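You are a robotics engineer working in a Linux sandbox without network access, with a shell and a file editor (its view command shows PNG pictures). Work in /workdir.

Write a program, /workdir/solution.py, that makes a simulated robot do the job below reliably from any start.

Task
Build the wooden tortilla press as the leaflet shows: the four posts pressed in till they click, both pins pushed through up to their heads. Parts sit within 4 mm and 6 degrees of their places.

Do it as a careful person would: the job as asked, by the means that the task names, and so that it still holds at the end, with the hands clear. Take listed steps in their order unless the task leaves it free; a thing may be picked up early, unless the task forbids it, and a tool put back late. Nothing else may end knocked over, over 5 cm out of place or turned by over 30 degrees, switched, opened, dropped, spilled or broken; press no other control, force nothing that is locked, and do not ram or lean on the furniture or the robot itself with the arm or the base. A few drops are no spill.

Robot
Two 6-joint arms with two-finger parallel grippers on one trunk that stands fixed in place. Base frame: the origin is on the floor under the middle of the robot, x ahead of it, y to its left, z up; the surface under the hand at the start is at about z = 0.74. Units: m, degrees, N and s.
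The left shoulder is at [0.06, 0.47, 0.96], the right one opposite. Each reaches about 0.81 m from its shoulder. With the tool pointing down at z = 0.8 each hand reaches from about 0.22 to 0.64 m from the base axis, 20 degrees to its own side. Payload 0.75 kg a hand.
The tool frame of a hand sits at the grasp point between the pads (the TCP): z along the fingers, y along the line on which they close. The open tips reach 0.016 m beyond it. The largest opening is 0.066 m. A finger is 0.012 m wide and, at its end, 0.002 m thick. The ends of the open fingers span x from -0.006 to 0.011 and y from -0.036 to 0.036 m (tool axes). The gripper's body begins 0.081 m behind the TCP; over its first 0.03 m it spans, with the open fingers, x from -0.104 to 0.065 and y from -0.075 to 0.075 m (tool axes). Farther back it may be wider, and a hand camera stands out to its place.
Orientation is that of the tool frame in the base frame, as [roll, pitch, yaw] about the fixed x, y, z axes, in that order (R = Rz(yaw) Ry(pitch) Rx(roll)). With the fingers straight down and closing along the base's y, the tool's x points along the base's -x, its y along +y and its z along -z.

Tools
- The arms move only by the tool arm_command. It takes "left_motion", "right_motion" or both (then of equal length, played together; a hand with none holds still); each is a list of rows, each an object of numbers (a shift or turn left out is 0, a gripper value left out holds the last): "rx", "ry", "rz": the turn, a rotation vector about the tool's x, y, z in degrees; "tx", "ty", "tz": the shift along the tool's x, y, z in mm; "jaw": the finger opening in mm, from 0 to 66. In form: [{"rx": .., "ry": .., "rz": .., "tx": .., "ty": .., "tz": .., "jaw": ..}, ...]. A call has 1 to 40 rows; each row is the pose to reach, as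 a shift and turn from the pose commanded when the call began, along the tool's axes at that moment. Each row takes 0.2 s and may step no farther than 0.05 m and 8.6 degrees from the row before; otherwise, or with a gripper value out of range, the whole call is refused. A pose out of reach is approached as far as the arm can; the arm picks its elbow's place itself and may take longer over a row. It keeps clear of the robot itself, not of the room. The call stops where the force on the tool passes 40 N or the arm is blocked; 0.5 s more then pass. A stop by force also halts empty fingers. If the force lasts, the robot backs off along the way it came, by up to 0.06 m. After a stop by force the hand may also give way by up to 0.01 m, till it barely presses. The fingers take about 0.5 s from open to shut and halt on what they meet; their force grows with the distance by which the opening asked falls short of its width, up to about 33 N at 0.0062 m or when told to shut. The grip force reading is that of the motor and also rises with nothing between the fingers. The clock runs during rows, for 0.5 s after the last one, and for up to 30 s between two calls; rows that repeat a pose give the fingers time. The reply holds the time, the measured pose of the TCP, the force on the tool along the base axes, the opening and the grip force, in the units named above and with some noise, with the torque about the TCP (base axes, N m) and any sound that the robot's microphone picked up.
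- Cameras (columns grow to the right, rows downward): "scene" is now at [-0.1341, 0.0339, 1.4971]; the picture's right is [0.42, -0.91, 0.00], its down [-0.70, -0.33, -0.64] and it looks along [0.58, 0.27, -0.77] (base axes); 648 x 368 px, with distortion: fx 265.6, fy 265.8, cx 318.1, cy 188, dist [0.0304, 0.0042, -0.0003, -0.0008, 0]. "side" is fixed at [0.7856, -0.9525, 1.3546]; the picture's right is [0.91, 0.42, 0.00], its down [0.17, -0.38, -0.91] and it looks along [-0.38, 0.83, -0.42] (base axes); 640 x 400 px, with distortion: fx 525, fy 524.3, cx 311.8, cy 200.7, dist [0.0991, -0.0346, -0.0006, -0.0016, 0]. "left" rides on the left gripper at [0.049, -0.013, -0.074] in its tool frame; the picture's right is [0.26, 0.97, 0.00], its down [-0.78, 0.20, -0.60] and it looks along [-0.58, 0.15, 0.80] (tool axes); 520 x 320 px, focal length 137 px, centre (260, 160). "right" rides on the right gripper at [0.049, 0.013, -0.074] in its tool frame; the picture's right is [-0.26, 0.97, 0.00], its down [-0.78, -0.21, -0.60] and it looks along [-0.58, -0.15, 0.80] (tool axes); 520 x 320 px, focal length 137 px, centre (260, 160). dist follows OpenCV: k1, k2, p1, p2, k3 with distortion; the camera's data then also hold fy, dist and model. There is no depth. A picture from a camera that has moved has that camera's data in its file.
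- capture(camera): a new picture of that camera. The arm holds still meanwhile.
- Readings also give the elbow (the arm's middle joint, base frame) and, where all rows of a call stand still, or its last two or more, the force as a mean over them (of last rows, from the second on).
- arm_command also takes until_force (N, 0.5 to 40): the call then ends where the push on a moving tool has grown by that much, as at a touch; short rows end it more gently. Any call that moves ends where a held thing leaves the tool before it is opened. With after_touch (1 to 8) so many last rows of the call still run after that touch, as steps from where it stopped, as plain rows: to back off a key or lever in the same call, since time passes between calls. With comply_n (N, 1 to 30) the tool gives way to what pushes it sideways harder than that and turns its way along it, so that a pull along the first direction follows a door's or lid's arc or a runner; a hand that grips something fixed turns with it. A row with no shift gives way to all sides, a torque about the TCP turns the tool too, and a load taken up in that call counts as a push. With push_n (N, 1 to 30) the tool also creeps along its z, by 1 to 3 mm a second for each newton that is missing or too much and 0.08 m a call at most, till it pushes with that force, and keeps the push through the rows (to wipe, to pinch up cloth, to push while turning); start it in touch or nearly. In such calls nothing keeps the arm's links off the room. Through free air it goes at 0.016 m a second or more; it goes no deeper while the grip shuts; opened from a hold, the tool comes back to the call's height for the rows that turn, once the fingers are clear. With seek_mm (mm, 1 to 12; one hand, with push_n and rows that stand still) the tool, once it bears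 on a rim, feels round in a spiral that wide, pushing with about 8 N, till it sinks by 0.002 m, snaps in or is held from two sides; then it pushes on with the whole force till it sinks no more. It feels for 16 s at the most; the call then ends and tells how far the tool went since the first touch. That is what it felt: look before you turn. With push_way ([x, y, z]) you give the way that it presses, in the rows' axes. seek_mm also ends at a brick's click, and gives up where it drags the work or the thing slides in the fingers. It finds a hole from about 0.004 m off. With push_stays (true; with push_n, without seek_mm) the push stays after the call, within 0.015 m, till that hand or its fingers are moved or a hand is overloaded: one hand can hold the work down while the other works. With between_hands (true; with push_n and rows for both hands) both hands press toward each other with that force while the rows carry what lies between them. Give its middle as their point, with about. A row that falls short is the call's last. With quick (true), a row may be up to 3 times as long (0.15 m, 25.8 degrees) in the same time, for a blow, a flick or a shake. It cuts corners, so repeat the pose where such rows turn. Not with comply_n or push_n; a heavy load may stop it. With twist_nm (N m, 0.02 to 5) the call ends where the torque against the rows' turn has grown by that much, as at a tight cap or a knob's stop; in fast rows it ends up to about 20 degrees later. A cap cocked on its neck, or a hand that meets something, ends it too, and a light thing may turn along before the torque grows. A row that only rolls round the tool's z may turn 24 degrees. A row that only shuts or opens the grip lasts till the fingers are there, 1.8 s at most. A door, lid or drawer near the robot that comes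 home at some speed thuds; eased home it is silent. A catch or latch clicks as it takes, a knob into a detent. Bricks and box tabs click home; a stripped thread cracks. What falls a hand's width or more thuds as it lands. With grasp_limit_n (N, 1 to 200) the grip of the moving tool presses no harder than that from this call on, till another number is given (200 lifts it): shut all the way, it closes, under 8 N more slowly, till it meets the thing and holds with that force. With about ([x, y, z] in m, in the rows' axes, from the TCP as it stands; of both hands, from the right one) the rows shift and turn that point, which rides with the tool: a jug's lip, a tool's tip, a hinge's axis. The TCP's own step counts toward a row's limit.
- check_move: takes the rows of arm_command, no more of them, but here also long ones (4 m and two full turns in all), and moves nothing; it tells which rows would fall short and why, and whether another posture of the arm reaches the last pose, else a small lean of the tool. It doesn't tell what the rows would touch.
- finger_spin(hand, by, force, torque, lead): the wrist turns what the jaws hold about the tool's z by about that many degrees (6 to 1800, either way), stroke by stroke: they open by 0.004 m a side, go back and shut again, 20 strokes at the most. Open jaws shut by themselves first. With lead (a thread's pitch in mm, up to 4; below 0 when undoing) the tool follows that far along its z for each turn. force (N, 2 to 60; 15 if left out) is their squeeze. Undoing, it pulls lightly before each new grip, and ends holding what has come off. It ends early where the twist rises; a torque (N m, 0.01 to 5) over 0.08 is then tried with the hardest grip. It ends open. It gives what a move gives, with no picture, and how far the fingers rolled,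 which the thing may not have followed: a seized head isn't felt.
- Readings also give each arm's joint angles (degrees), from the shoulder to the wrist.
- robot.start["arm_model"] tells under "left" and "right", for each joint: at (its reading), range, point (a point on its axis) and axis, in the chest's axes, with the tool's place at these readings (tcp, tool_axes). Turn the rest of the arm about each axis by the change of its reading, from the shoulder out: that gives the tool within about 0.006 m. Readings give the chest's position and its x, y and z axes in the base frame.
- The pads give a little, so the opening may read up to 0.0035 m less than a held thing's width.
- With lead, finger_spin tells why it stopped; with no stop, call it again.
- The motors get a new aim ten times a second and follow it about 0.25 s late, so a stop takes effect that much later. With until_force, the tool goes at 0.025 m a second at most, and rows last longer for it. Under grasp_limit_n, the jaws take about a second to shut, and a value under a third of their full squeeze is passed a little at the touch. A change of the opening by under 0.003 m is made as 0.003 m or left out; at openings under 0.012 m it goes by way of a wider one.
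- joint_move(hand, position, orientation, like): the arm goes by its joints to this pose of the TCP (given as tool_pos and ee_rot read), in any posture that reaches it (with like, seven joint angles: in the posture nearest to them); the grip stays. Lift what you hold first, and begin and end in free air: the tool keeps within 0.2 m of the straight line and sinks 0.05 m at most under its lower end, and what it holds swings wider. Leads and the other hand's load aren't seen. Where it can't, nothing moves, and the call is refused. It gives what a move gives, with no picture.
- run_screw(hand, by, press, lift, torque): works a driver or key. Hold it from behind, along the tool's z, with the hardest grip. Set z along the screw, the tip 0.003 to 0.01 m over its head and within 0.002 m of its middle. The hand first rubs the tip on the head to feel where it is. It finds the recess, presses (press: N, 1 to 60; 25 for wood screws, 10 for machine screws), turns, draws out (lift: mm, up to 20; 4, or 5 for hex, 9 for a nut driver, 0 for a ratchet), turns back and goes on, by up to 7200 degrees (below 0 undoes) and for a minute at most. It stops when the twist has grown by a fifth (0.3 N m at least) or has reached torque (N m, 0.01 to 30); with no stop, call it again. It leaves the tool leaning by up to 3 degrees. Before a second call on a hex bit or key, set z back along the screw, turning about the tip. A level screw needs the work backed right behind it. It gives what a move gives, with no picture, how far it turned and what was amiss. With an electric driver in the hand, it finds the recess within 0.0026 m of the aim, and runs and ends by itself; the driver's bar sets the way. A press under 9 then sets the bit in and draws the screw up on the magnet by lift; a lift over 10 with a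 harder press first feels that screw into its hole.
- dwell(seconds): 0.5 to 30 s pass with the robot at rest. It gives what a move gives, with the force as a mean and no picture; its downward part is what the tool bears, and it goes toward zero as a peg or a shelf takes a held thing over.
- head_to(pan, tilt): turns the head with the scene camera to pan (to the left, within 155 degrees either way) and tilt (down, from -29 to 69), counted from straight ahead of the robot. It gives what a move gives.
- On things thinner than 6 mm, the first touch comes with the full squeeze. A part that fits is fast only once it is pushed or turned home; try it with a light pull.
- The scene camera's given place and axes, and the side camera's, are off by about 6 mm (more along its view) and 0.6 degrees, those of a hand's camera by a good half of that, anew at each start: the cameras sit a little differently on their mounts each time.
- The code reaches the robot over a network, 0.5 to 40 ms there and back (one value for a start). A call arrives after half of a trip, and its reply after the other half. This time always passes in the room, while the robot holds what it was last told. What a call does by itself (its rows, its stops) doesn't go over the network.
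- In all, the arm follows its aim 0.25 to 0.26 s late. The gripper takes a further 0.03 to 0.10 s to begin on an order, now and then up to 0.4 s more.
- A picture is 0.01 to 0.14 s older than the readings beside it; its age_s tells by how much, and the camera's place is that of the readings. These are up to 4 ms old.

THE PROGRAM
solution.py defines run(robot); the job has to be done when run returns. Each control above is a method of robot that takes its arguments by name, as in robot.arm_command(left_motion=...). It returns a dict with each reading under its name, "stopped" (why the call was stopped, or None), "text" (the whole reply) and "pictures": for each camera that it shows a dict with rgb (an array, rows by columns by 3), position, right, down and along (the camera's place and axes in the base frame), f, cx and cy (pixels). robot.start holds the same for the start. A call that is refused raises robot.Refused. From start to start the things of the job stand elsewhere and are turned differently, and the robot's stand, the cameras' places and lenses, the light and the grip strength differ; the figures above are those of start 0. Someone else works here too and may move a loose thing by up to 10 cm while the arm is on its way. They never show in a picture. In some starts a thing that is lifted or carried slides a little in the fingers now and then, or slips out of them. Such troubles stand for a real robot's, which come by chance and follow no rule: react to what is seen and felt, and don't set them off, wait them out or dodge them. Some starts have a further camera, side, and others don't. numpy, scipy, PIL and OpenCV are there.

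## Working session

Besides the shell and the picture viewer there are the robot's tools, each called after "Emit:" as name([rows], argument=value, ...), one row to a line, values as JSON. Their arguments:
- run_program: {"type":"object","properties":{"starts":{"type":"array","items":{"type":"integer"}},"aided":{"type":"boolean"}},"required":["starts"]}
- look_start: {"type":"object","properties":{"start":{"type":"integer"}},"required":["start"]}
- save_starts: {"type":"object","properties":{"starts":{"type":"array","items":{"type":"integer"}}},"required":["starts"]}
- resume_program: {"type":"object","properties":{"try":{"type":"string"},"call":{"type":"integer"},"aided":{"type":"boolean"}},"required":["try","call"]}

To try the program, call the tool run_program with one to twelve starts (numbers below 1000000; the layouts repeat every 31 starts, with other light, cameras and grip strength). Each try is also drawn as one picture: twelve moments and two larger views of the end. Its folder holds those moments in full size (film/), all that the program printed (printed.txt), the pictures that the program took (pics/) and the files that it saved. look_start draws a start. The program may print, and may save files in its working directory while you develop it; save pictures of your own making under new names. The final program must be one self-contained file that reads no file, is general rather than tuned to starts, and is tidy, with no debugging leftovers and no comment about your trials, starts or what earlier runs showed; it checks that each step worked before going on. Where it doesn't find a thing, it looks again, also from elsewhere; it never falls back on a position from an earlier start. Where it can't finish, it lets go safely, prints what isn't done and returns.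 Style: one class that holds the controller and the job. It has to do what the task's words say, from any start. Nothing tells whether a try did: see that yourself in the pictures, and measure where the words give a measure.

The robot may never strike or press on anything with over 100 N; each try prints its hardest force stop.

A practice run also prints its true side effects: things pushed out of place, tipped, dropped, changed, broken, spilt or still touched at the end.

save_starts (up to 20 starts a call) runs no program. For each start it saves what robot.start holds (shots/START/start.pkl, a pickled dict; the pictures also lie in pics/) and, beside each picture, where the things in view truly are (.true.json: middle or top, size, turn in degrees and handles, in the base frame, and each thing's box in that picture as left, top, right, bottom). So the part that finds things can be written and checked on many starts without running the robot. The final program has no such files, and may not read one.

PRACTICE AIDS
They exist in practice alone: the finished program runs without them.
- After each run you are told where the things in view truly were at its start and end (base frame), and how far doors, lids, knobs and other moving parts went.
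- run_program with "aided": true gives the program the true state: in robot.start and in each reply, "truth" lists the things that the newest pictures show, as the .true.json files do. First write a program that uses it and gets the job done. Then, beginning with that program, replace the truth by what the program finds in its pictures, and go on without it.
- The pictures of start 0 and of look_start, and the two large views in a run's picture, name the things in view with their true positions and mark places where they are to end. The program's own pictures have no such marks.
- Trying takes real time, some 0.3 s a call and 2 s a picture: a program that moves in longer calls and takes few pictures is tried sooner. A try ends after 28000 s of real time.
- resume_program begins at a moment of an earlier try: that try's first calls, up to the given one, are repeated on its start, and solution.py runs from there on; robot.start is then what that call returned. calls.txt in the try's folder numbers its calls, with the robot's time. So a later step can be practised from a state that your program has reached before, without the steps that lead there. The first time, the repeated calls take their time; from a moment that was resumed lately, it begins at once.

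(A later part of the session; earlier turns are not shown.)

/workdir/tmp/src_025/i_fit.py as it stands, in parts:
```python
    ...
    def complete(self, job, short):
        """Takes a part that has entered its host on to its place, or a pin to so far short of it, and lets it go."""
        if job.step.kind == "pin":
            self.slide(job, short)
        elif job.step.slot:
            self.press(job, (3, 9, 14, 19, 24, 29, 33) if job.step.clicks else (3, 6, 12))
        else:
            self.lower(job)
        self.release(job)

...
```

```bash
cd /workdir; cat src/f_move.py; sed -n 1,75p src/a_geom.py
```

```text
    # ------------------------------------------------------------ moving

    def joints_for(self, arm, tool, bend=None):
        """The joint readings at which the tool is truly at the pose, with the wrist bent as now unless told."""
        joints = postures(arm.side, shift(-arm.errors[STAND]) @ tool)
        joints = joints[int(arm.joints[4] + arm.errors[4] < 0) if bend is None else bend]
        if np.isnan(joints).any():
            raise Setback("a pose is out of reach")
        joints = joints - self.error_basis(arm, joints) @ arm.errors
        if not in_range(joints):
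            raise Setback("a pose is beyond a joint's range")
        return joints

    def command(self, arm, aims, jaw=None):
        """One call with a row for each of the commanded joint angles."""
        steps = inverse(chain(arm.side, arm.aim)[-1]) @ chain(arm.side, np.array(aims))[-1]
        rows = [dict(zip(("tx", "ty", "tz", "rx", "ry", "rz"), map(float, [*twist[:3] / MM, *np.degrees(twist[3:])])))
                for twist in map(to_twist, steps)]
        if jaw is not None:
            rows[0]["jaw"] = float(np.clip(jaw / MM, 0, 66))
        self.order(arm, aims[-1], self.robot.arm_command, **{arm.side + "_motion": rows})

    def order(self, arm, aim, control, **arguments):
        """Gives the robot an order that takes the arm's aim somewhere, and sees that it went well."""
        try:
            reply = self.note(control(**arguments))
        except self.robot.Refused as refusal:
            raise Setback(str(refusal)) from refusal
        arm.aim, part = aim, arm.held
        stopped = reply["stopped"] or "out of reach" in reply["text"] and "the arm fell short of its path"
        if stopped:
            arm.aim, arm.way, arm.stopped = arm.joints + arm.lag, np.zeros(6), True
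        if part and part.sure and arm.opening < arm.width - 5 * MM or part and arm.opening < 2.5 * MM:
            part.sure = False
            if arm.opening < 2.5 * MM:
                self.attach(part, None)
                arm.held = part.step = None
                part.pose[2, 3] -= max(self.middle(part)[2] - TABLE - 0.02, 0)
            raise Setback(f"the {part.kind} has slipped")
        if stopped:
            raise Setback(stopped)

    def play(self, arm, aims, pace=1.0, jaw=None):
        """Moves the aim along a path of joint angles, starting and ending gently."""
        aims = np.vstack([arm.aim, np.clip(aims, JOINT_RANGE[0] + 0.2, JOINT_RANGE[1] - 0.2)])
        aims = np.vstack([np.linspace(a, b, int(np.abs(b - a).max() / 2) + 2)[:-1] for a, b in zip(aims, aims[1:])]
                         + [aims[-1]])
        tools = chain(arm.side, aims)[-1]
        turns = Rotation.from_matrix((inverse(tools[:-1]) @ tools[1:])[:, :3, :3]).magnitude()
        effort = np.max([norm(np.diff(tools[:, :3, 3], axis=0), axis=1) / 0.04, np.degrees(turns) / 7.5,
                         np.abs(np.diff(aims, axis=0)).max(1) / 9], 0)
        effort = np.r_[0, np.cumsum(effort + 1e-9)] / pace
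        count = int(np.ceil(effort[-1])) + (effort[-1] > 0.5)
        marks = np.cumsum(np.r_[0.5, np.ones(max(count - 2, 0)), 0.5][:count])
        rows = np.array([np.interp(marks / marks[-1] * effort[-1], effort, each) for each in aims.T]).T
        for first in range(0, count, 22):
            self.command(arm, rows[first:first + 22], jaw)

    def bearing(self, arm, joints, push):
        """By how much the aim has to lead the soft joints to bear the load in the hand and to push with it."""
        frames = chain(arm.side, joints)
        if not arm.held:
            return joint_torques(frames, apply(frames[-1], TIP[None])[0], push) / STIFFNESS
        shape = arm.held.shape
        centre, lead = apply(frames[-1] @ arm.held.pose, np.array([shape.centre, shape.lead]))
        return (joint_torques(frames, centre, 9.81 * shape.mass * Z) + joint_torques(frames, lead, push)) / STIFFNESS

    def follow(self, arm, path, pace=1.0, jaw=None, push=None):
        """Moves along a path of joint readings, in free air or in touch and pushing with a force. The aim leads each
        joint by its sag and its friction; in free air both are learnt from how far the joint fell short."""
        aims, before, force = [], arm.joints, np.zeros(3) if push is None else push
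        for joints in path:
            moves = np.abs(joints - before) > 0.04
            way = np.where(moves, np.sign(joints - before), arm.way)
            if np.abs(joints - before).max() < 8 and (way != arm.way).any() and not force.any():
                aims.append(before + arm.lag + arm.play * way + self.bearing(arm, before, force))
            pushing = self.bearing(arm, joints, force) - self.bearing(arm, joints, 0 * force)
            arm.way = np.where(np.abs(pushing) > 0.4 * arm.play, np.sign(pushing), way)
            aims.append(joints + arm.lag + arm.play * arm.way + self.bearing(arm, joints, force))
            before = np.where(moves, joints, before)
        far = np.abs(path[-1] - arm.joints).max() > 15
        self.play(arm, aims, pace, jaw)
        if push is None:
            short = np.clip(telling(arm.side, arm.joints) @ (path[-1] - arm.joints), -1.5, 1.5)
            arm.lag = arm.lag + (0.6 if far else 0.35) * short
            arm.play = np.clip(arm.play + (0.04 if far else 0.12) * short * arm.way, 0.05, 1.0)

    def line(self, arm, tool):
        """The joint readings along the straight line from where the tool is to the pose."""
        start = self.pose(arm)
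        twist = to_twist(inverse(start) @ tool)
        count = int(max(norm(twist[:3]) / 0.015, np.degrees(norm(twist[3:])) / 4)) + 1
        path = np.array([self.joints_for(arm, start @ from_twist(twist * (i + 1) / count)) for i in range(count)])
        if np.abs(np.diff(np.vstack([arm.joints, path]), axis=0)).max() > 40:
            raise Setback("a joint would have to swing round")
        return path

    def glide(self, arm, tool, pace=0.5, **options):
        self.follow(arm, self.line(arm, tool), pace, **options)

    def settle(self, arm, tool, tolerance=1.0 * MM, point=TIP, tries=4, way=np.zeros(3)):
        """Brings the tool to the pose till its given point is within the tolerance, or thrice that along a way."""
        for _ in range(tries):
            miss = apply(self.pose(arm) - tool, point[None])[0]
            askew = norm(to_twist(inverse(tool) @ self.pose(arm))[3:])
            if norm(miss - way * (miss @ way) * 2 / 3) < tolerance and askew < tolerance / 0.07:
                return
            self.glide(arm, tool)

    def relax(self, arm):
        """Takes all push out of the arm where it stands."""
        arm.way = np.zeros(6)
        self.follow(arm, [arm.joints], 0.5, push=np.zeros(3))

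    def set_jaw(self, arm, opening):
        self.command(arm, [arm.aim], opening)

    def swing(self, arm, joints):
        """Goes by the joints, which also makes the commanded pose known exactly."""
        tool, sense = chain(arm.side, joints)[-1], -1 if arm.side == "left" else 1
        arm.way, arm.stopped = np.zeros(6), False
        self.order(arm, joints, self.robot.joint_move, hand=arm.side, position=tool[:3, 3].tolist(),
                   orientation=Rotation.from_matrix(tool[:3, :3]).as_euler("xyz", degrees=True).tolist(),
                   like=np.insert(joints * [sense, 1, 1, sense, 1, sense], 2, 0).tolist())

    def obstacles(self, arm, *without):
        """The boxes that this arm has to keep clear of."""
        other = self.other(arm)
        frames = self.arm_frames(other)
        blocks = self.furniture(arm.held, *without) + placed(frames[-1], gripper_blocks(other.opening))
        return blocks + placed(frames[3], LIMB_BLOCKS) + placed(frames[1] @ turn(Y, ELBOW_SET), LIMB_BLOCKS)

    def furniture(self, *without):
        """The boxes of all that stands about, and of the room beyond the table's left edge."""
        wall = (shift(0.5, self.table[1, 1] + 0.5, 1), np.array([1, 0.5, 1]))
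        return [wall] + PLATFORM_BLOCKS + [block for thing in self.known() if not among(thing, without)
                                           for block in placed(self.pose(thing), thing.shape.blocks)]

    def path_room(self, arm, path, opening):
        """The clearance of the hand and its load at close steps along a path of joint readings."""
        steps = np.vstack([np.linspace(a, b, int(np.abs(b - a).max() / 1.5) + 2) for a, b in zip(path, path[1:])])
        frames = chain(arm.side, steps + arm.basis @ arm.errors)
        own = gripper_skin(opening)
        if arm.held:
            own = np.vstack([own, apply(arm.held.pose, arm.held.shape.skin)])
        points = np.hstack([apply(frames[-1], own), apply(frames[3], skin(LIMB_BLOCKS, 0.08))]) + arm.errors[STAND]
        room = np.minimum(distances(points, self.obstacles(arm), 0.04), points[..., 2] - TABLE).min(1)
        return room, apply(frames[-1], own)

    def raised(self, arm, joints, height):
        """The same posture with the hand higher, and nearer the shoulder if it has to be."""
        tool = chain(arm.side, joints)[-1]
        inward = unit((SHOULDERS[arm.side] - tool[:3, 3]) * [1, 1, 0])
        for back in (0, 0.03, 0.08):
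            result = postures(arm.side, shift(height * Z + back * inward) @ tool)[int(joints[4] < 0)]
            if np.abs(result - joints).max() < 50 and in_range(result):
                return result
        return joints - [0, height / 0.008, 0, 0, 0, 0]

    def travel(self, arm, tool, bend, jaw=None):
        self.travel_to(arm, self.joints_for(arm, tool, bend), jaw)

    def travel_to(self, arm, goal, jaw=None):
        """Goes to a posture on the lowest path that is clear."""
        opening = arm.opening if jaw is None else max(jaw, arm.opening)
        ends = self.path_room(arm, [arm.joints, goal], opening)[0][[0, -1]]
        best, best_room = None, -np.inf
        for height, tuck in ((0, 0), (0.03, 0), (0.06, 0), (0.1, 0), (0.15, 0), (0.06, 1), (0.12, 1), (0.22, 0)):
            path = [arm.joints, self.raised(arm, arm.joints, height), self.raised(arm, goal, height), goal]
            if tuck:
                path[2:2] = [np.r_[each[0], 0, 75, each[3:]] for each in path[1:3]]
            room, points = self.path_room(arm, path, opening)
            run = np.r_[0, np.cumsum(norm(np.diff(points, axis=0), axis=2).max(1))]
            needed = np.minimum(0.022, np.minimum(ends[0] + 0.15 * run, ends[1] + 0.15 * (run[-1] - run)) - 0.003)
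            if (room - needed).min() > best_room:
                best, best_room = path, (room - needed).min()
            if best_room >= 0:
                break
        if best_room < -0.012:
            raise Setback("no clear path")
        self.follow(arm, best[1:], 0.6 if arm.held and arm.held.shape.mass > 0.2 else 1.0, jaw)

    def park(self, arm):
        """Takes the hand aside, out of the other's way and out of the head's view."""
        if np.abs(arm.joints - PARKED).max() > 5:
            self.travel_to(arm, PARKED)

"""Builds the wooden tortilla press with two arms.

One Kalman filter holds the poses of all things and the errors of the arms and cameras. It is fed by fitting the
edges of solid models to the pictures. Grasps, handovers and paths are searched for on that estimate.
Lengths are in metres and angles in degrees, except in the shapes, which are drawn in millimetres.
"""
from functools import lru_cache
from types import SimpleNamespace as Record

import cv2
import numpy as np
from scipy.linalg import block_diag
from scipy.ndimage import gaussian_filter
from scipy.spatial import ConvexHull
from scipy.spatial.transform import Rotation

MM = 0.001
TABLE = 0.74
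X, Y, Z = np.eye(3)
norm = np.linalg.norm


# ---------------------------------------------------------------- poses

def shift(*offset):
    """The pose(s) that only shift, given as x, y, z or as an array of vectors."""
    offset = np.asarray(offset if len(offset) == 3 else offset[0], float)
    pose = np.tile(np.eye(4), offset.shape[:-1] + (1, 1))
    pose[..., :3, 3] = offset
    return pose


def turn(axis, degrees):
    """The pose(s) that only turn about a unit axis."""
    angle = np.radians(degrees)[..., None, None]
    cross = np.zeros((4, 4))
    cross[:3, :3] = np.cross(np.eye(3), axis)
    return np.eye(4) + np.sin(angle) * cross + (1 - np.cos(angle)) * (cross @ cross)


def frame(y_axis, z_axis, origin=(0, 0, 0)):
    pose = shift(origin)
    pose[:3, :3] = np.c_[np.cross(y_axis, z_axis), y_axis, z_axis]
    return pose


def inverse(pose):
    result = pose.copy()
    result[..., :3, :3] = np.swapaxes(pose[..., :3, :3], -1, -2)
    result[..., :3, 3:] = -result[..., :3, :3] @ pose[..., :3, 3:]
    return result


def apply(pose, points):
    return points @ np.swapaxes(pose[..., :3, :3], -1, -2) + pose[..., None, :3, 3]


def from_twist(twist):
    """A pose from a shift and a rotation vector in radians."""
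    pose = shift(twist[:3])
    pose[:3, :3] = cv2.Rodrigues(np.array(twist[3:], float))[0]
    return pose


def to_twist(pose):
    return np.r_[pose[:3, 3], Rotation.from_matrix(pose[:3, :3]).as_rotvec()]


def adjoint(pose):
    rotation = pose[:3, :3]
    return np.block([[rotation, np.cross(np.eye(3), pose[:3, 3]) @ rotation], [np.zeros((3, 3)), rotation]])


def spread(millimetres, degrees):
    """The covariance of a twist with these standard deviations."""
```

```bash
cd /workdir; cat dev/e7.py; cat src/hh_drag.py
```

```text
class Faulty(Dev):
    """practice only: lets parts fall shortly after the lift, and once believes the base elsewhere"""
    def __init__(s,robot):
        Dev.__init__(s,robot);F.rnd=np.random.default_rng(int(abs(sum(robot.start['left_tool_pos']))*1e6))
    def pick(s,part,hold):
        i=[k for k,t in enumerate(s.things) if t is part][0]
        if i not in F.seen and F.rnd.random()<(.35 if 'post' in part.kind else .7): F.due=int(F.rnd.integers(4,13))
        F.seen.add(i)
        try: Dev.pick(s,part,hold)
        except Setback: F.due=None;raise
    def command(s,arm,aims,jaw=None):
        if F.due is not None and arm.held and jaw is None:
            if len(aims)>=F.due:
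                k,F.due=F.due,None;Dev.command(s,arm,aims[:k]);s.say('INJECT drop',arm.held.kind,s.middle(arm.held)*1e3)
                Dev.command(s,arm,[arm.aim],arm.width+0.025);Dev.command(s,arm,[arm.aim],0);return
            F.due-=len(aims)
        Dev.command(s,arm,aims,jaw)
    def approach(s,arm,step):
        F.due=None
        if not F.moved and step.kind=='short post' and F.rnd.random()<.25:
            F.moved=True;d=turn(Z,F.rnd.random()*360)[:3,0]*F.rnd.uniform(.03,.1);s.base.pose=shift(d)@s.base.pose@turn(Z,F.rnd.uniform(-15,15));s.say('INJECT base shift',d*1e3)
        return Dev.approach(s,arm,step)
F=Record(due=None,seen=set(),moved=False)
trace(PressBuilder,'pick','hand_over','approach','enter','press','lower','slide','regrip','set_down','recover','locate','confirm','take_stock','calibrate','finish','release','withdraw','nudge','show','spot')
timed(PressBuilder,'plan_drag','onward','plan_pick','plan_handover','detect','study','inspect','set_down')
def run(robot):
    try:
        b=Faulty(robot);b.build();b.say('END',[s.name for s in b.left_to_do()])
    except Exception: b.say('CRASH',traceback.format_exc());print('CRASH')
    b.dump()

    # ------------------------------------------------------------ dragging

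    def hooks(self, part):
        """Tool poses that set a corner of the shut fingertips into the hole of a post that lies flat. On any other
        part they can only press, which is a last resort."""
        pose = self.pose(part)
        yaw, roll, pitch = combinations(range(0, 360, 20), (-20, 0, 20), (-50, -38, -26, 26, 38, 50))
        turns = turn(Z, yaw) @ turn(X, roll) @ turn(Y, pitch) @ turn(X, 180)
        cost = (roll / 25) ** 2 + ((np.abs(pitch) - 38) / 20) ** 2
        if part.shape.hole and abs(pose[2, 1]) > 0.9:
            spot = apply(pose, part.shape.hole * Z[None])[0] + (POST_HALF - 1.5) * MM * Z
        else:
            points = apply(pose, part.shape.model.corners)
            spot, cost = points[points[:, 2] > points[:, 2].max() - 2 * MM].mean(0), cost + 40
        corners = TIP - 5 * MM * np.outer(np.sign(turns[:, 2, 0]), X)
        return shift(spot) @ turns @ shift(-corners), cost

    def clutches(self, part):
        """Tool poses that take the part between the open fingers, however askew."""
        shape, pose = part.shape, self.pose(part)
        index = np.flatnonzero((angle_between((pose @ shape.grips)[:, :3, 2], -Z) < 60) & (shape.widths < 0.04))
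        index = index[np.argsort(shape.weakness[index])][::len(index) // 300 + 1]
        yaw, roll = combinations((-30, -15, 0, 15, 30), (-24, -12, 0, 12, 24))
        skews = shift(TIP - 5 * MM * Z) @ turn(Z, yaw) @ turn(X, roll) @ shift(5 * MM * Z - TIP)
        cost = 1 + shape.weakness[index, None] + (yaw / 22) ** 2 + (roll / 15) ** 2
        return ((pose @ shape.grips[index])[:, None] @ skews).reshape(-1, 4, 4), cost.ravel()

    def drag_holds(self, part):
        """For each arm, the best hooks and clutches that it can take where the part lies."""
        holds = []
        for (tools, cost), opening, blocks in ((self.hooks(part), 0.0, self.furniture(part)),
                                               (self.clutches(part), WIDEST, self.furniture())):
            for arm in self.arms.values() if len(tools) else ():
                runs = tools[:, None] @ shift(np.outer([0, -0.02, -0.04], Z))
                ways = self.rate(arm, runs, cost, np.full(len(tools), opening - 0.008), blocks, slice(0, 3), (4 * MM,))
                index = np.argsort(ways.cost)[:min(np.isfinite(ways.cost).sum(), 120)]
                if len(index):
                    holds.append(Record(arm=arm, tools=tools[index], cost=ways.cost[index], opening=opening))
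        return holds

    def best_drag_hold(self, part, holds, stride):
        best, blocks = Record(cost=np.inf), self.furniture(part)
        for hold in holds:
            runs = shift(np.outer(np.linspace(0, 1, 5), stride)) @ hold.tools[:, None]
            runs = np.hstack([runs, runs[:, -1:] @ shift(0, 0, -0.04)])
            ways = self.rate(hold.arm, runs, hold.cost, np.full(len(runs), hold.opening - 0.008), blocks, slice(1, 6),
                             (4 * MM,), 40)
            i = ways.cost.argmin()
            if ways.cost[i] < best.cost:
                best = Record(cost=ways.cost[i], arm=hold.arm, tool=hold.tools[i], opening=hold.opening,
                              bend=ways.bend[i])
        return best

    def drag_routes(self, part):
        """Where one or two straight drags take the part: the cost, the first drag and both together."""
        cell, size = 5 * MM, 64
        points, top = apply(self.pose(part), part.shape.skin), self.middle(part)
        light = [thing for thing in self.known() if thing.parent is None and 0 < thing.shape.mass < 0.034]
        grid = np.stack(np.meshgrid(*[np.arange(-size, size + 1) * cell] * 2, [0], indexing="ij"), -1)[:, :, 0]
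        hard, soft = (distances(points + grid[:, :, None], self.furniture(part, *without), 0.012).min(2)
                      for without in (light, ()))
        far = np.min([norm((grid + top - shoulder)[..., :2], axis=2) for shoulder in SHOULDERS.values()], 0)
        shoves = soft < min(0, soft[size, size]) - MM
        toll = 8 + 30 * (1 - hard / 0.012) + 120 * shoves + 600 * np.maximum(far - 0.68, 0)
        lowest = np.minimum(np.maximum(self.table[0] + 0.05, (0.25, -1)), top[:2] - cell)
        edge = ~within([lowest, self.table[1]], grid + top)
        toll[(hard < min(hard[size, size], 3 * MM) - MM) | (far > 0.735) | edge] = np.inf
        toll[[0, -1]] = toll[:, [0, -1]] = np.inf
        strides = turn(Z, np.arange(0, 360, 7.5))[:, None, :3, 0] * cell * np.arange(1, 41)[:, None]

        def onward(starts, rays):
            cells = np.clip(np.rint((starts[:, None, None] + rays) / cell).astype(int) + size, 0, 2 * size)
            return (np.cumsum(toll[cells[..., 0], cells[..., 1]], 2) * cell)[:, :, 3::4].reshape(len(starts), -1)

        firsts, cost = strides[:, 3::4].reshape(-1, 3), onward(np.zeros((1, 3)), strides)[0]
        firsts, cost = firsts[np.isfinite(cost)], cost[np.isfinite(cost)]
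        if not len(cost):
            return []
        seconds = np.vstack([np.zeros(3), strides[::2, 3::4].reshape(-1, 3)])
        cost = cost[:, None] + np.c_[np.zeros(len(cost)), onward(firsts, strides[::2]) + 1]
        i, j = np.unravel_index(np.argsort(cost, axis=None)[:np.isfinite(cost).sum()], cost.shape)
        ends = firsts[i] + seconds[j]
        kept = np.sort(np.unique(np.rint(ends / 0.025), axis=0, return_index=True)[1])
        return [Record(part=part, cost=cost[i[k], j[k]], first=firsts[i[k]], whole=ends[k]) for k in kept]

    def plan_drag(self, part, onward, limit):
        """The drag after which the part is handled best, if both together cost less than the limit."""
        least, best, tried = min(cost.min() for cost in onward.values()) + DRAG_COST + 1, None, {}
        holds = self.drag_holds(part) if least < limit else []
        for route in self.drag_routes(part)[:200] if holds else ():
            if route.cost + least > limit:
                break
            key = tuple(route.first)
            route.hold = tried[key] = tried.get(key) or self.best_drag_hold(part, holds, route.first)
            route.cost += route.hold.cost / 3
            if route.cost + least < limit:
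                route.cost += DRAG_COST + self.plan_pick(part, onward, shift(route.whole) @ self.pose(part), 120).cost
                best, limit = (route, route.cost) if route.cost < limit else (best, limit)
        return best

    def drag(self, route):
        """Slides the part over the table, by its hole or between the fingers."""
        part, hold = route.part, route.hold
        part.drags += 1
        arm, way, force = hold.arm, unit(route.first), 0 if hold.opening else 3.5
        hold.grip = inverse(self.pose(part)) @ hold.tool
        self.stand_by(self.other(arm))
        self.travel(arm, self.grip_pose(part, hold, 0.04), hold.bend, WIDEST)
        self.watch(arm, part)
        back = -1.5 * hold.tool[:3, 2] if hold.opening else Z
        self.glide(arm, shift(0.014 * back) @ self.grip_pose(part, hold), jaw=hold.opening)
        self.settle(arm, shift(0.008 * back) @ self.grip_pose(part, hold), 1.1 * MM, way=unit(back))
        self.glide(arm, self.grip_pose(part, hold), 0.2)
        start, part.sure = self.pose(arm), False
        try:
            self.glide(arm, start, 0.3, jaw=0, push=-force * Z)
            for friction in (0.3, 0.6):
                self.glide(arm, shift(route.first) @ start, 0.2, push=force * (friction * way - Z))
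                if (self.pose(arm) - start)[:3, 3] @ way > norm(route.first) - 8 * MM:
                    break
        finally:
            part.pose = shift((self.pose(arm) - start)[:3, 3] * [1, 1, 0]) @ part.pose
            self.loosen(part, self.freedom(part, 5, 15))
        self.relax(arm)
        self.set_jaw(arm, hold.opening)
        self.glide(arm, self.pose(arm) @ shift(0, 0, -0.04), 0.3)
```

```bash
cd /workdir; cat src/e_find.py
```

```text
    # ------------------------------------------------------------ finding

    def level(self, thing):
        """A function that gives the height of what the thing would lie on at some places."""
        holders = [each for each in self.known() if each is not thing and each.kind in thing.shape.holders]

        def height(places):
            result = np.full(len(places), TABLE)
            for holder in holders:
                own, half = placed(self.pose(holder), holder.shape.blocks)[0]
                above = (np.abs((places[:, :2] - own[:2, 3]) @ own[:2, :2]) < half[:2]).all(1)
                result[above] = np.maximum(result[above], own[2, 3] + half[2] + 0.01 * (holder.kind == "rest"))
            return result

        return height

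    def laid(self, thing, pose):
        """The pose nearest to this one in which the thing lies on what is under it."""
        shape = thing.shape
        lies, middle = shape.lies, apply(pose, shape.model.middle[None])
        if thing.kind == "pin":
            rest = self.first("rest")
            lies = lies[:1] if distances(middle, placed(self.pose(rest), rest.shape.blocks))[0] < 0.02 else lies[1:]
        lies = (lies[:, None] @ shape.symmetries).reshape(-1, 4, 4)
        lie = lies[(lies[:, 2, :3] @ pose[2, :3]).argmax()]
        turned = pose @ inverse(lie)
        yaw = np.degrees(np.arctan2(turned[1, 0] - turned[0, 1], turned[0, 0] + turned[1, 1]))
        return shift(np.r_[middle[0, :2], self.level(thing)(middle)]) @ turn(Z, yaw) @ lie

    def judge(self, view, maps, thing, pose, leaning=False):
        """Fits the thing to the picture from this pose on, and rates the outcome by its colours and its edges."""
        shape = thing.shape
        self.put(thing, None, pose, np.zeros((6, 6)))
        doubt = self.freedom(thing, 3, 5, (3, 9) if leaning else shape.wobble)
        doubt[:3, :3] += np.diag((0.05 * np.ptp(shape.model.corners, axis=0) * (np.abs(pose[2, :3]) < 0.1)) ** 2)
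        result = fit(view.picture, view.camera, self.scene(thing), 0,
                     doubt + self.doubt(thing, view.picture["camera"]) / 4 + spread(1.2, 0.3), 6)
        if not result:
            return Record(score=0)
        pose = pose @ from_twist(result.twist)
        sunk = max(TABLE - apply(pose, shape.model.corners)[:, 2].min(), 0) * leaning
        ray = apply(pose, shape.model.middle[None])[0] - view.camera[:3, 3]
        pose = shift(ray * sunk / min(ray[2], -0.01)) @ pose
        gap = distances(apply(pose, shape.skin), self.furniture(*self.family(thing))).min()
        unlikely = gap < -0.012 or (leaning and (gap > 5 * MM or sunk > 9 * MM))
        colour = 0 if unlikely else max(exact_score(view, shape.model, maps, pose), 0)
        return Record(pose=pose if leaning else self.laid(thing, pose), doubt=doubt, fit=result, share=result.share,
                      score=colour * (result.share + 0.05) ** 1.5)

    def detect(self, picture, thing, near=None):
        """Seeks the thing anew in a picture, near a point or anywhere. Gives how well it was met, 0 if not at all."""
        shape, before, close = thing.shape, self.pose(thing), among(picture["camera"].parent, self.arms.values())
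        view = read_view(picture, self.pose(picture["camera"]), self.scene(None, *self.family(thing)), self.table,
                         [(shape.model, before)] * thing.found)
        maps = evidence(view, shape.model)

        def allowed(places, margin):
            inside = within(self.table, places, margin + 0.03)
            return inside if near is None else inside & (norm(places[:, :2] - near[:2], axis=1) < 0.14 + margin)

        def best_of(poses, *more, leaning=False):
            options = [self.judge(view, maps, thing, pose, leaning) for pose in poses] + list(more)
            return max(options, key=lambda option: option.score, default=Record(score=0))

        best = best_of(suggest(view, shape, maps, self.level(thing), allowed, 8)
                       + [self.laid(thing, before)] * thing.found)
        if best.score:
            pivots = np.array([shape.model.middle, shape.model.solids[0].corners.mean(0)])
            middle, core = shift(apply(best.pose, pivots))
            best = best_of([pivot @ turn(Z, angle) @ inverse(pivot) @ best.pose for pivot, angle in
                            ((middle, 180), (core, 0), (core, 90), (core, 180), (core, 270))], best)
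            if close and shape.mass and best.share < 0.75:
                poses = leanings(view, shape, maps, middle[:3, 3], self.furniture(thing))
                leaning = best_of([best.pose] + poses, leaning=True)
                best = leaning if leaning.score > best.score and leaning.share > best.share + 0.12 else best
        if best.score < (100 if close else 15) or best.share < (GOOD_SHARE if close else 0.35):
            self.put(thing, None, before, self.freedom(thing))
            return 0
        self.put(thing, None, best.pose, best.doubt)
        thing.found, thing.missed = True, 0
        if close or best.share > SURE_SHARE:
            self.loosen(thing, self.freedom(thing, 40, 20, (0, 0)))
            self.take_in(picture, thing, best.fit)
        return best.share

    def vagueness(self, arm, tool, thing):
        """How vague a picture from this pose of the tool would leave the place of the thing's lead."""
        camera = self.cameras[arm.side]
        edges = outline(self.lenses[arm.side], tool @ camera.pose, self.scene(thing, arm), 0)
        doubt = np.linalg.inv(edges.jacobian.T @ edges.jacobian + np.linalg.inv(self.freedom(thing)))
        lever = adjoint(shift(-thing.shape.lead))[:3]
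        return np.sqrt(np.trace(lever @ doubt @ lever.T) + (0.4 * MM) ** 2)

    def inspect(self, arm, point, distance, thing=None, roll=None, gap=0.018):
        """Brings the hand's camera to where it sees the point well, and the thing if one is given, and takes a
        picture. Gives None where the arm can't get there."""
        tilt, lean, spin = combinations((0, 20, 35, 50, 65), range(0, 360, 30), range(0, 360, 20))
        tools = (shift(point) @ turn(Z, lean) @ turn(Y, tilt) @ turn(Z, spin - lean) @ turn(X, 180)
                 @ shift(0, 0, -distance))
        cost, bends = self.reach(arm, tools[:, None])
        joints = np.nan_to_num(postures(arm.side, tools)[np.arange(len(tools)), bends])
        cost += ((tilt - 15) / 40) ** 2 + np.abs(joints - arm.joints).max(1) / 150
        if roll is not None:
            cost += ((joints[:, 5] - roll) / 40) ** 2
        if thing:
            cost += 6 * hidden(apply(inverse(tools) @ self.pose(thing), thing.shape.skin)).mean(1)
        for earlier in self.viewpoints:
            cost += 2 * (norm(tools[:, :3] - earlier[:3], axis=(1, 2)) < 0.7)
        index = cost.reshape(-1, 18).argmin(1) + 18 * np.arange(len(cost) // 18)
        options = []
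        for i in index[np.argsort(cost[index])][:np.isfinite(cost[index]).sum()]:
            goal = joints[i] - arm.basis @ arm.errors
            if len(options) < (20 if thing else 1) and self.path_room(arm, [goal, goal], WIDEST)[0].min() > gap:
                options.append((cost[i] + (2 * np.log(self.vagueness(arm, tools[i], thing)) if thing else 0), i))
        if not options:
            return None
        i = min(options)[1]
        self.travel(arm, tools[i], bends[i], None if arm.held else WIDEST)
        return self.photograph(arm.side)

    def spot(self, arm, part, *more):
        """Looks at the part in the other hand from where it shows best. Gives whether the view from there is good."""
        picture = self.inspect(arm, self.middle(part), 0.11, part, gap=0.035)
        if picture:
            self.study(picture, (part, *more))
        return bool(picture) and self.vagueness(arm, self.pose(arm), part) < 1.4 * MM

    def close_up(self, point, distance, thing=None):
        """A picture of the point by the hand that is nearer to it, or else by the other."""
        for arm in sorted(self.arms.values(), key=lambda arm: norm(point - SHOULDERS[arm.side]) + 0.2 * bool(arm.held)):
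            if norm(point[:2] - self.pose(self.other(arm))[:2, 3]) < 0.35:
                self.stand_by(self.other(arm))
            for farther in (0, 0.08):
                picture = self.inspect(arm, point, distance + farther, thing)
                if picture:
                    return picture
        return None

    def overview(self):
        for arm in self.arms.values():
            self.park(arm)
        return self.photograph("scene")

    def confirm(self, thing):
        """Finds the thing anew in a close picture of where it seems to be."""
        for _ in range(3):
            near = self.middle(thing)
            picture = self.close_up(near, 0.05 + thing.shape.model.radius, thing)
            if not picture:
                break
            self.study(picture)
            share = self.detect(picture, thing, near)
            if not share:
                break
            if share > SURE_SHARE - 0.05 * len(self.viewpoints) and norm(self.middle(thing) - near) < 0.04:
                thing.sure = True
                break
            self.viewpoints.append(self.pose(picture["camera"].parent))
        self.viewpoints.clear()
        return thing.sure

    def search_pictures(self, thing):
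        """Pictures in which a missing part may show: of where it is likely, from the head, then of all the table."""
        likely = [self.middle(each) for each in self.known()
                  if each is thing or (thing.kind, each.kind) == ("pin", "rest")]
        yield from (self.close_up(np.r_[point[:2], TABLE], 0.16) for point in likely[::-1])
        yield self.overview()
        spots = np.array([(x, y, TABLE) for x in np.linspace(self.table[0, 0] + 0.08, 0.7, 4)
                          for y in np.linspace(*self.table[:, 1] + (0.12, -0.15), 6)])
        start = likely[-1] if likely else np.zeros(3)
        yield from (self.close_up(spot, 0.17) for spot in spots[np.argsort(norm(spots - start, axis=1))])

    def locate(self, part):
        """Makes sure where a part is, looking ever farther afield."""
        part.sure = False
        if part.found and self.confirm(part):
            return
        for picture in filter(None, self.search_pictures(part)):
            self.study(picture)
            if self.detect(picture, part) and self.confirm(part):
                return
        part.found = False
        raise Setback(f"the {part.kind} is nowhere to be seen")

    def take_stock(self):
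        """Finds from the head all that is missing or has moved. Only large things are seen well enough from there."""
        picture = self.overview()
        self.study(picture)
        self.table = find_table(picture, self.pose(picture["camera"]))
        for thing in self.things:
            if thing.parent is None and (not thing.sure or thing.missed > 1) and thing.kind != "pin":
                thing.sure = self.detect(picture, thing) > SURE_SHARE and thing.kind in LARGE

    def survey(self):
        """Makes sure of every loose part that is in doubt."""
        for thing in self.things:
            if thing.kind not in FIXTURES and thing.parent is None and (not thing.sure or thing.missed > 1):
                self.locate(thing)

    def calibrate(self, arm):
        """Learns the arm's errors from how the large things look from several postures."""
        marks = [thing for thing in self.things if thing.sure and thing.kind in LARGE and thing.kind != "leaflet"]
        marks.sort(key=lambda thing: norm(self.middle(thing) - SHOULDERS[arm.side]))
        for thing, roll in zip(marks * 3, (0, 60, -60)):
            picture = self.inspect(arm, self.middle(thing), 0.18, roll=roll, gap=0.035)
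            if picture:
                self.study(picture)
        self.park(arm)
        arm.calibrated = True
```

```bash
cd /workdir; cat > tmp/ed.py <<'E'
from dev.sub import *
sub("(3, 9, 14, 19, 24, 29, 33)","(3, 9, 14, 19, 24, 29, 33, 37)")
E
./py tmp/ed.py; ./mkdev dev/e7.py
```

```text
(no output)
```

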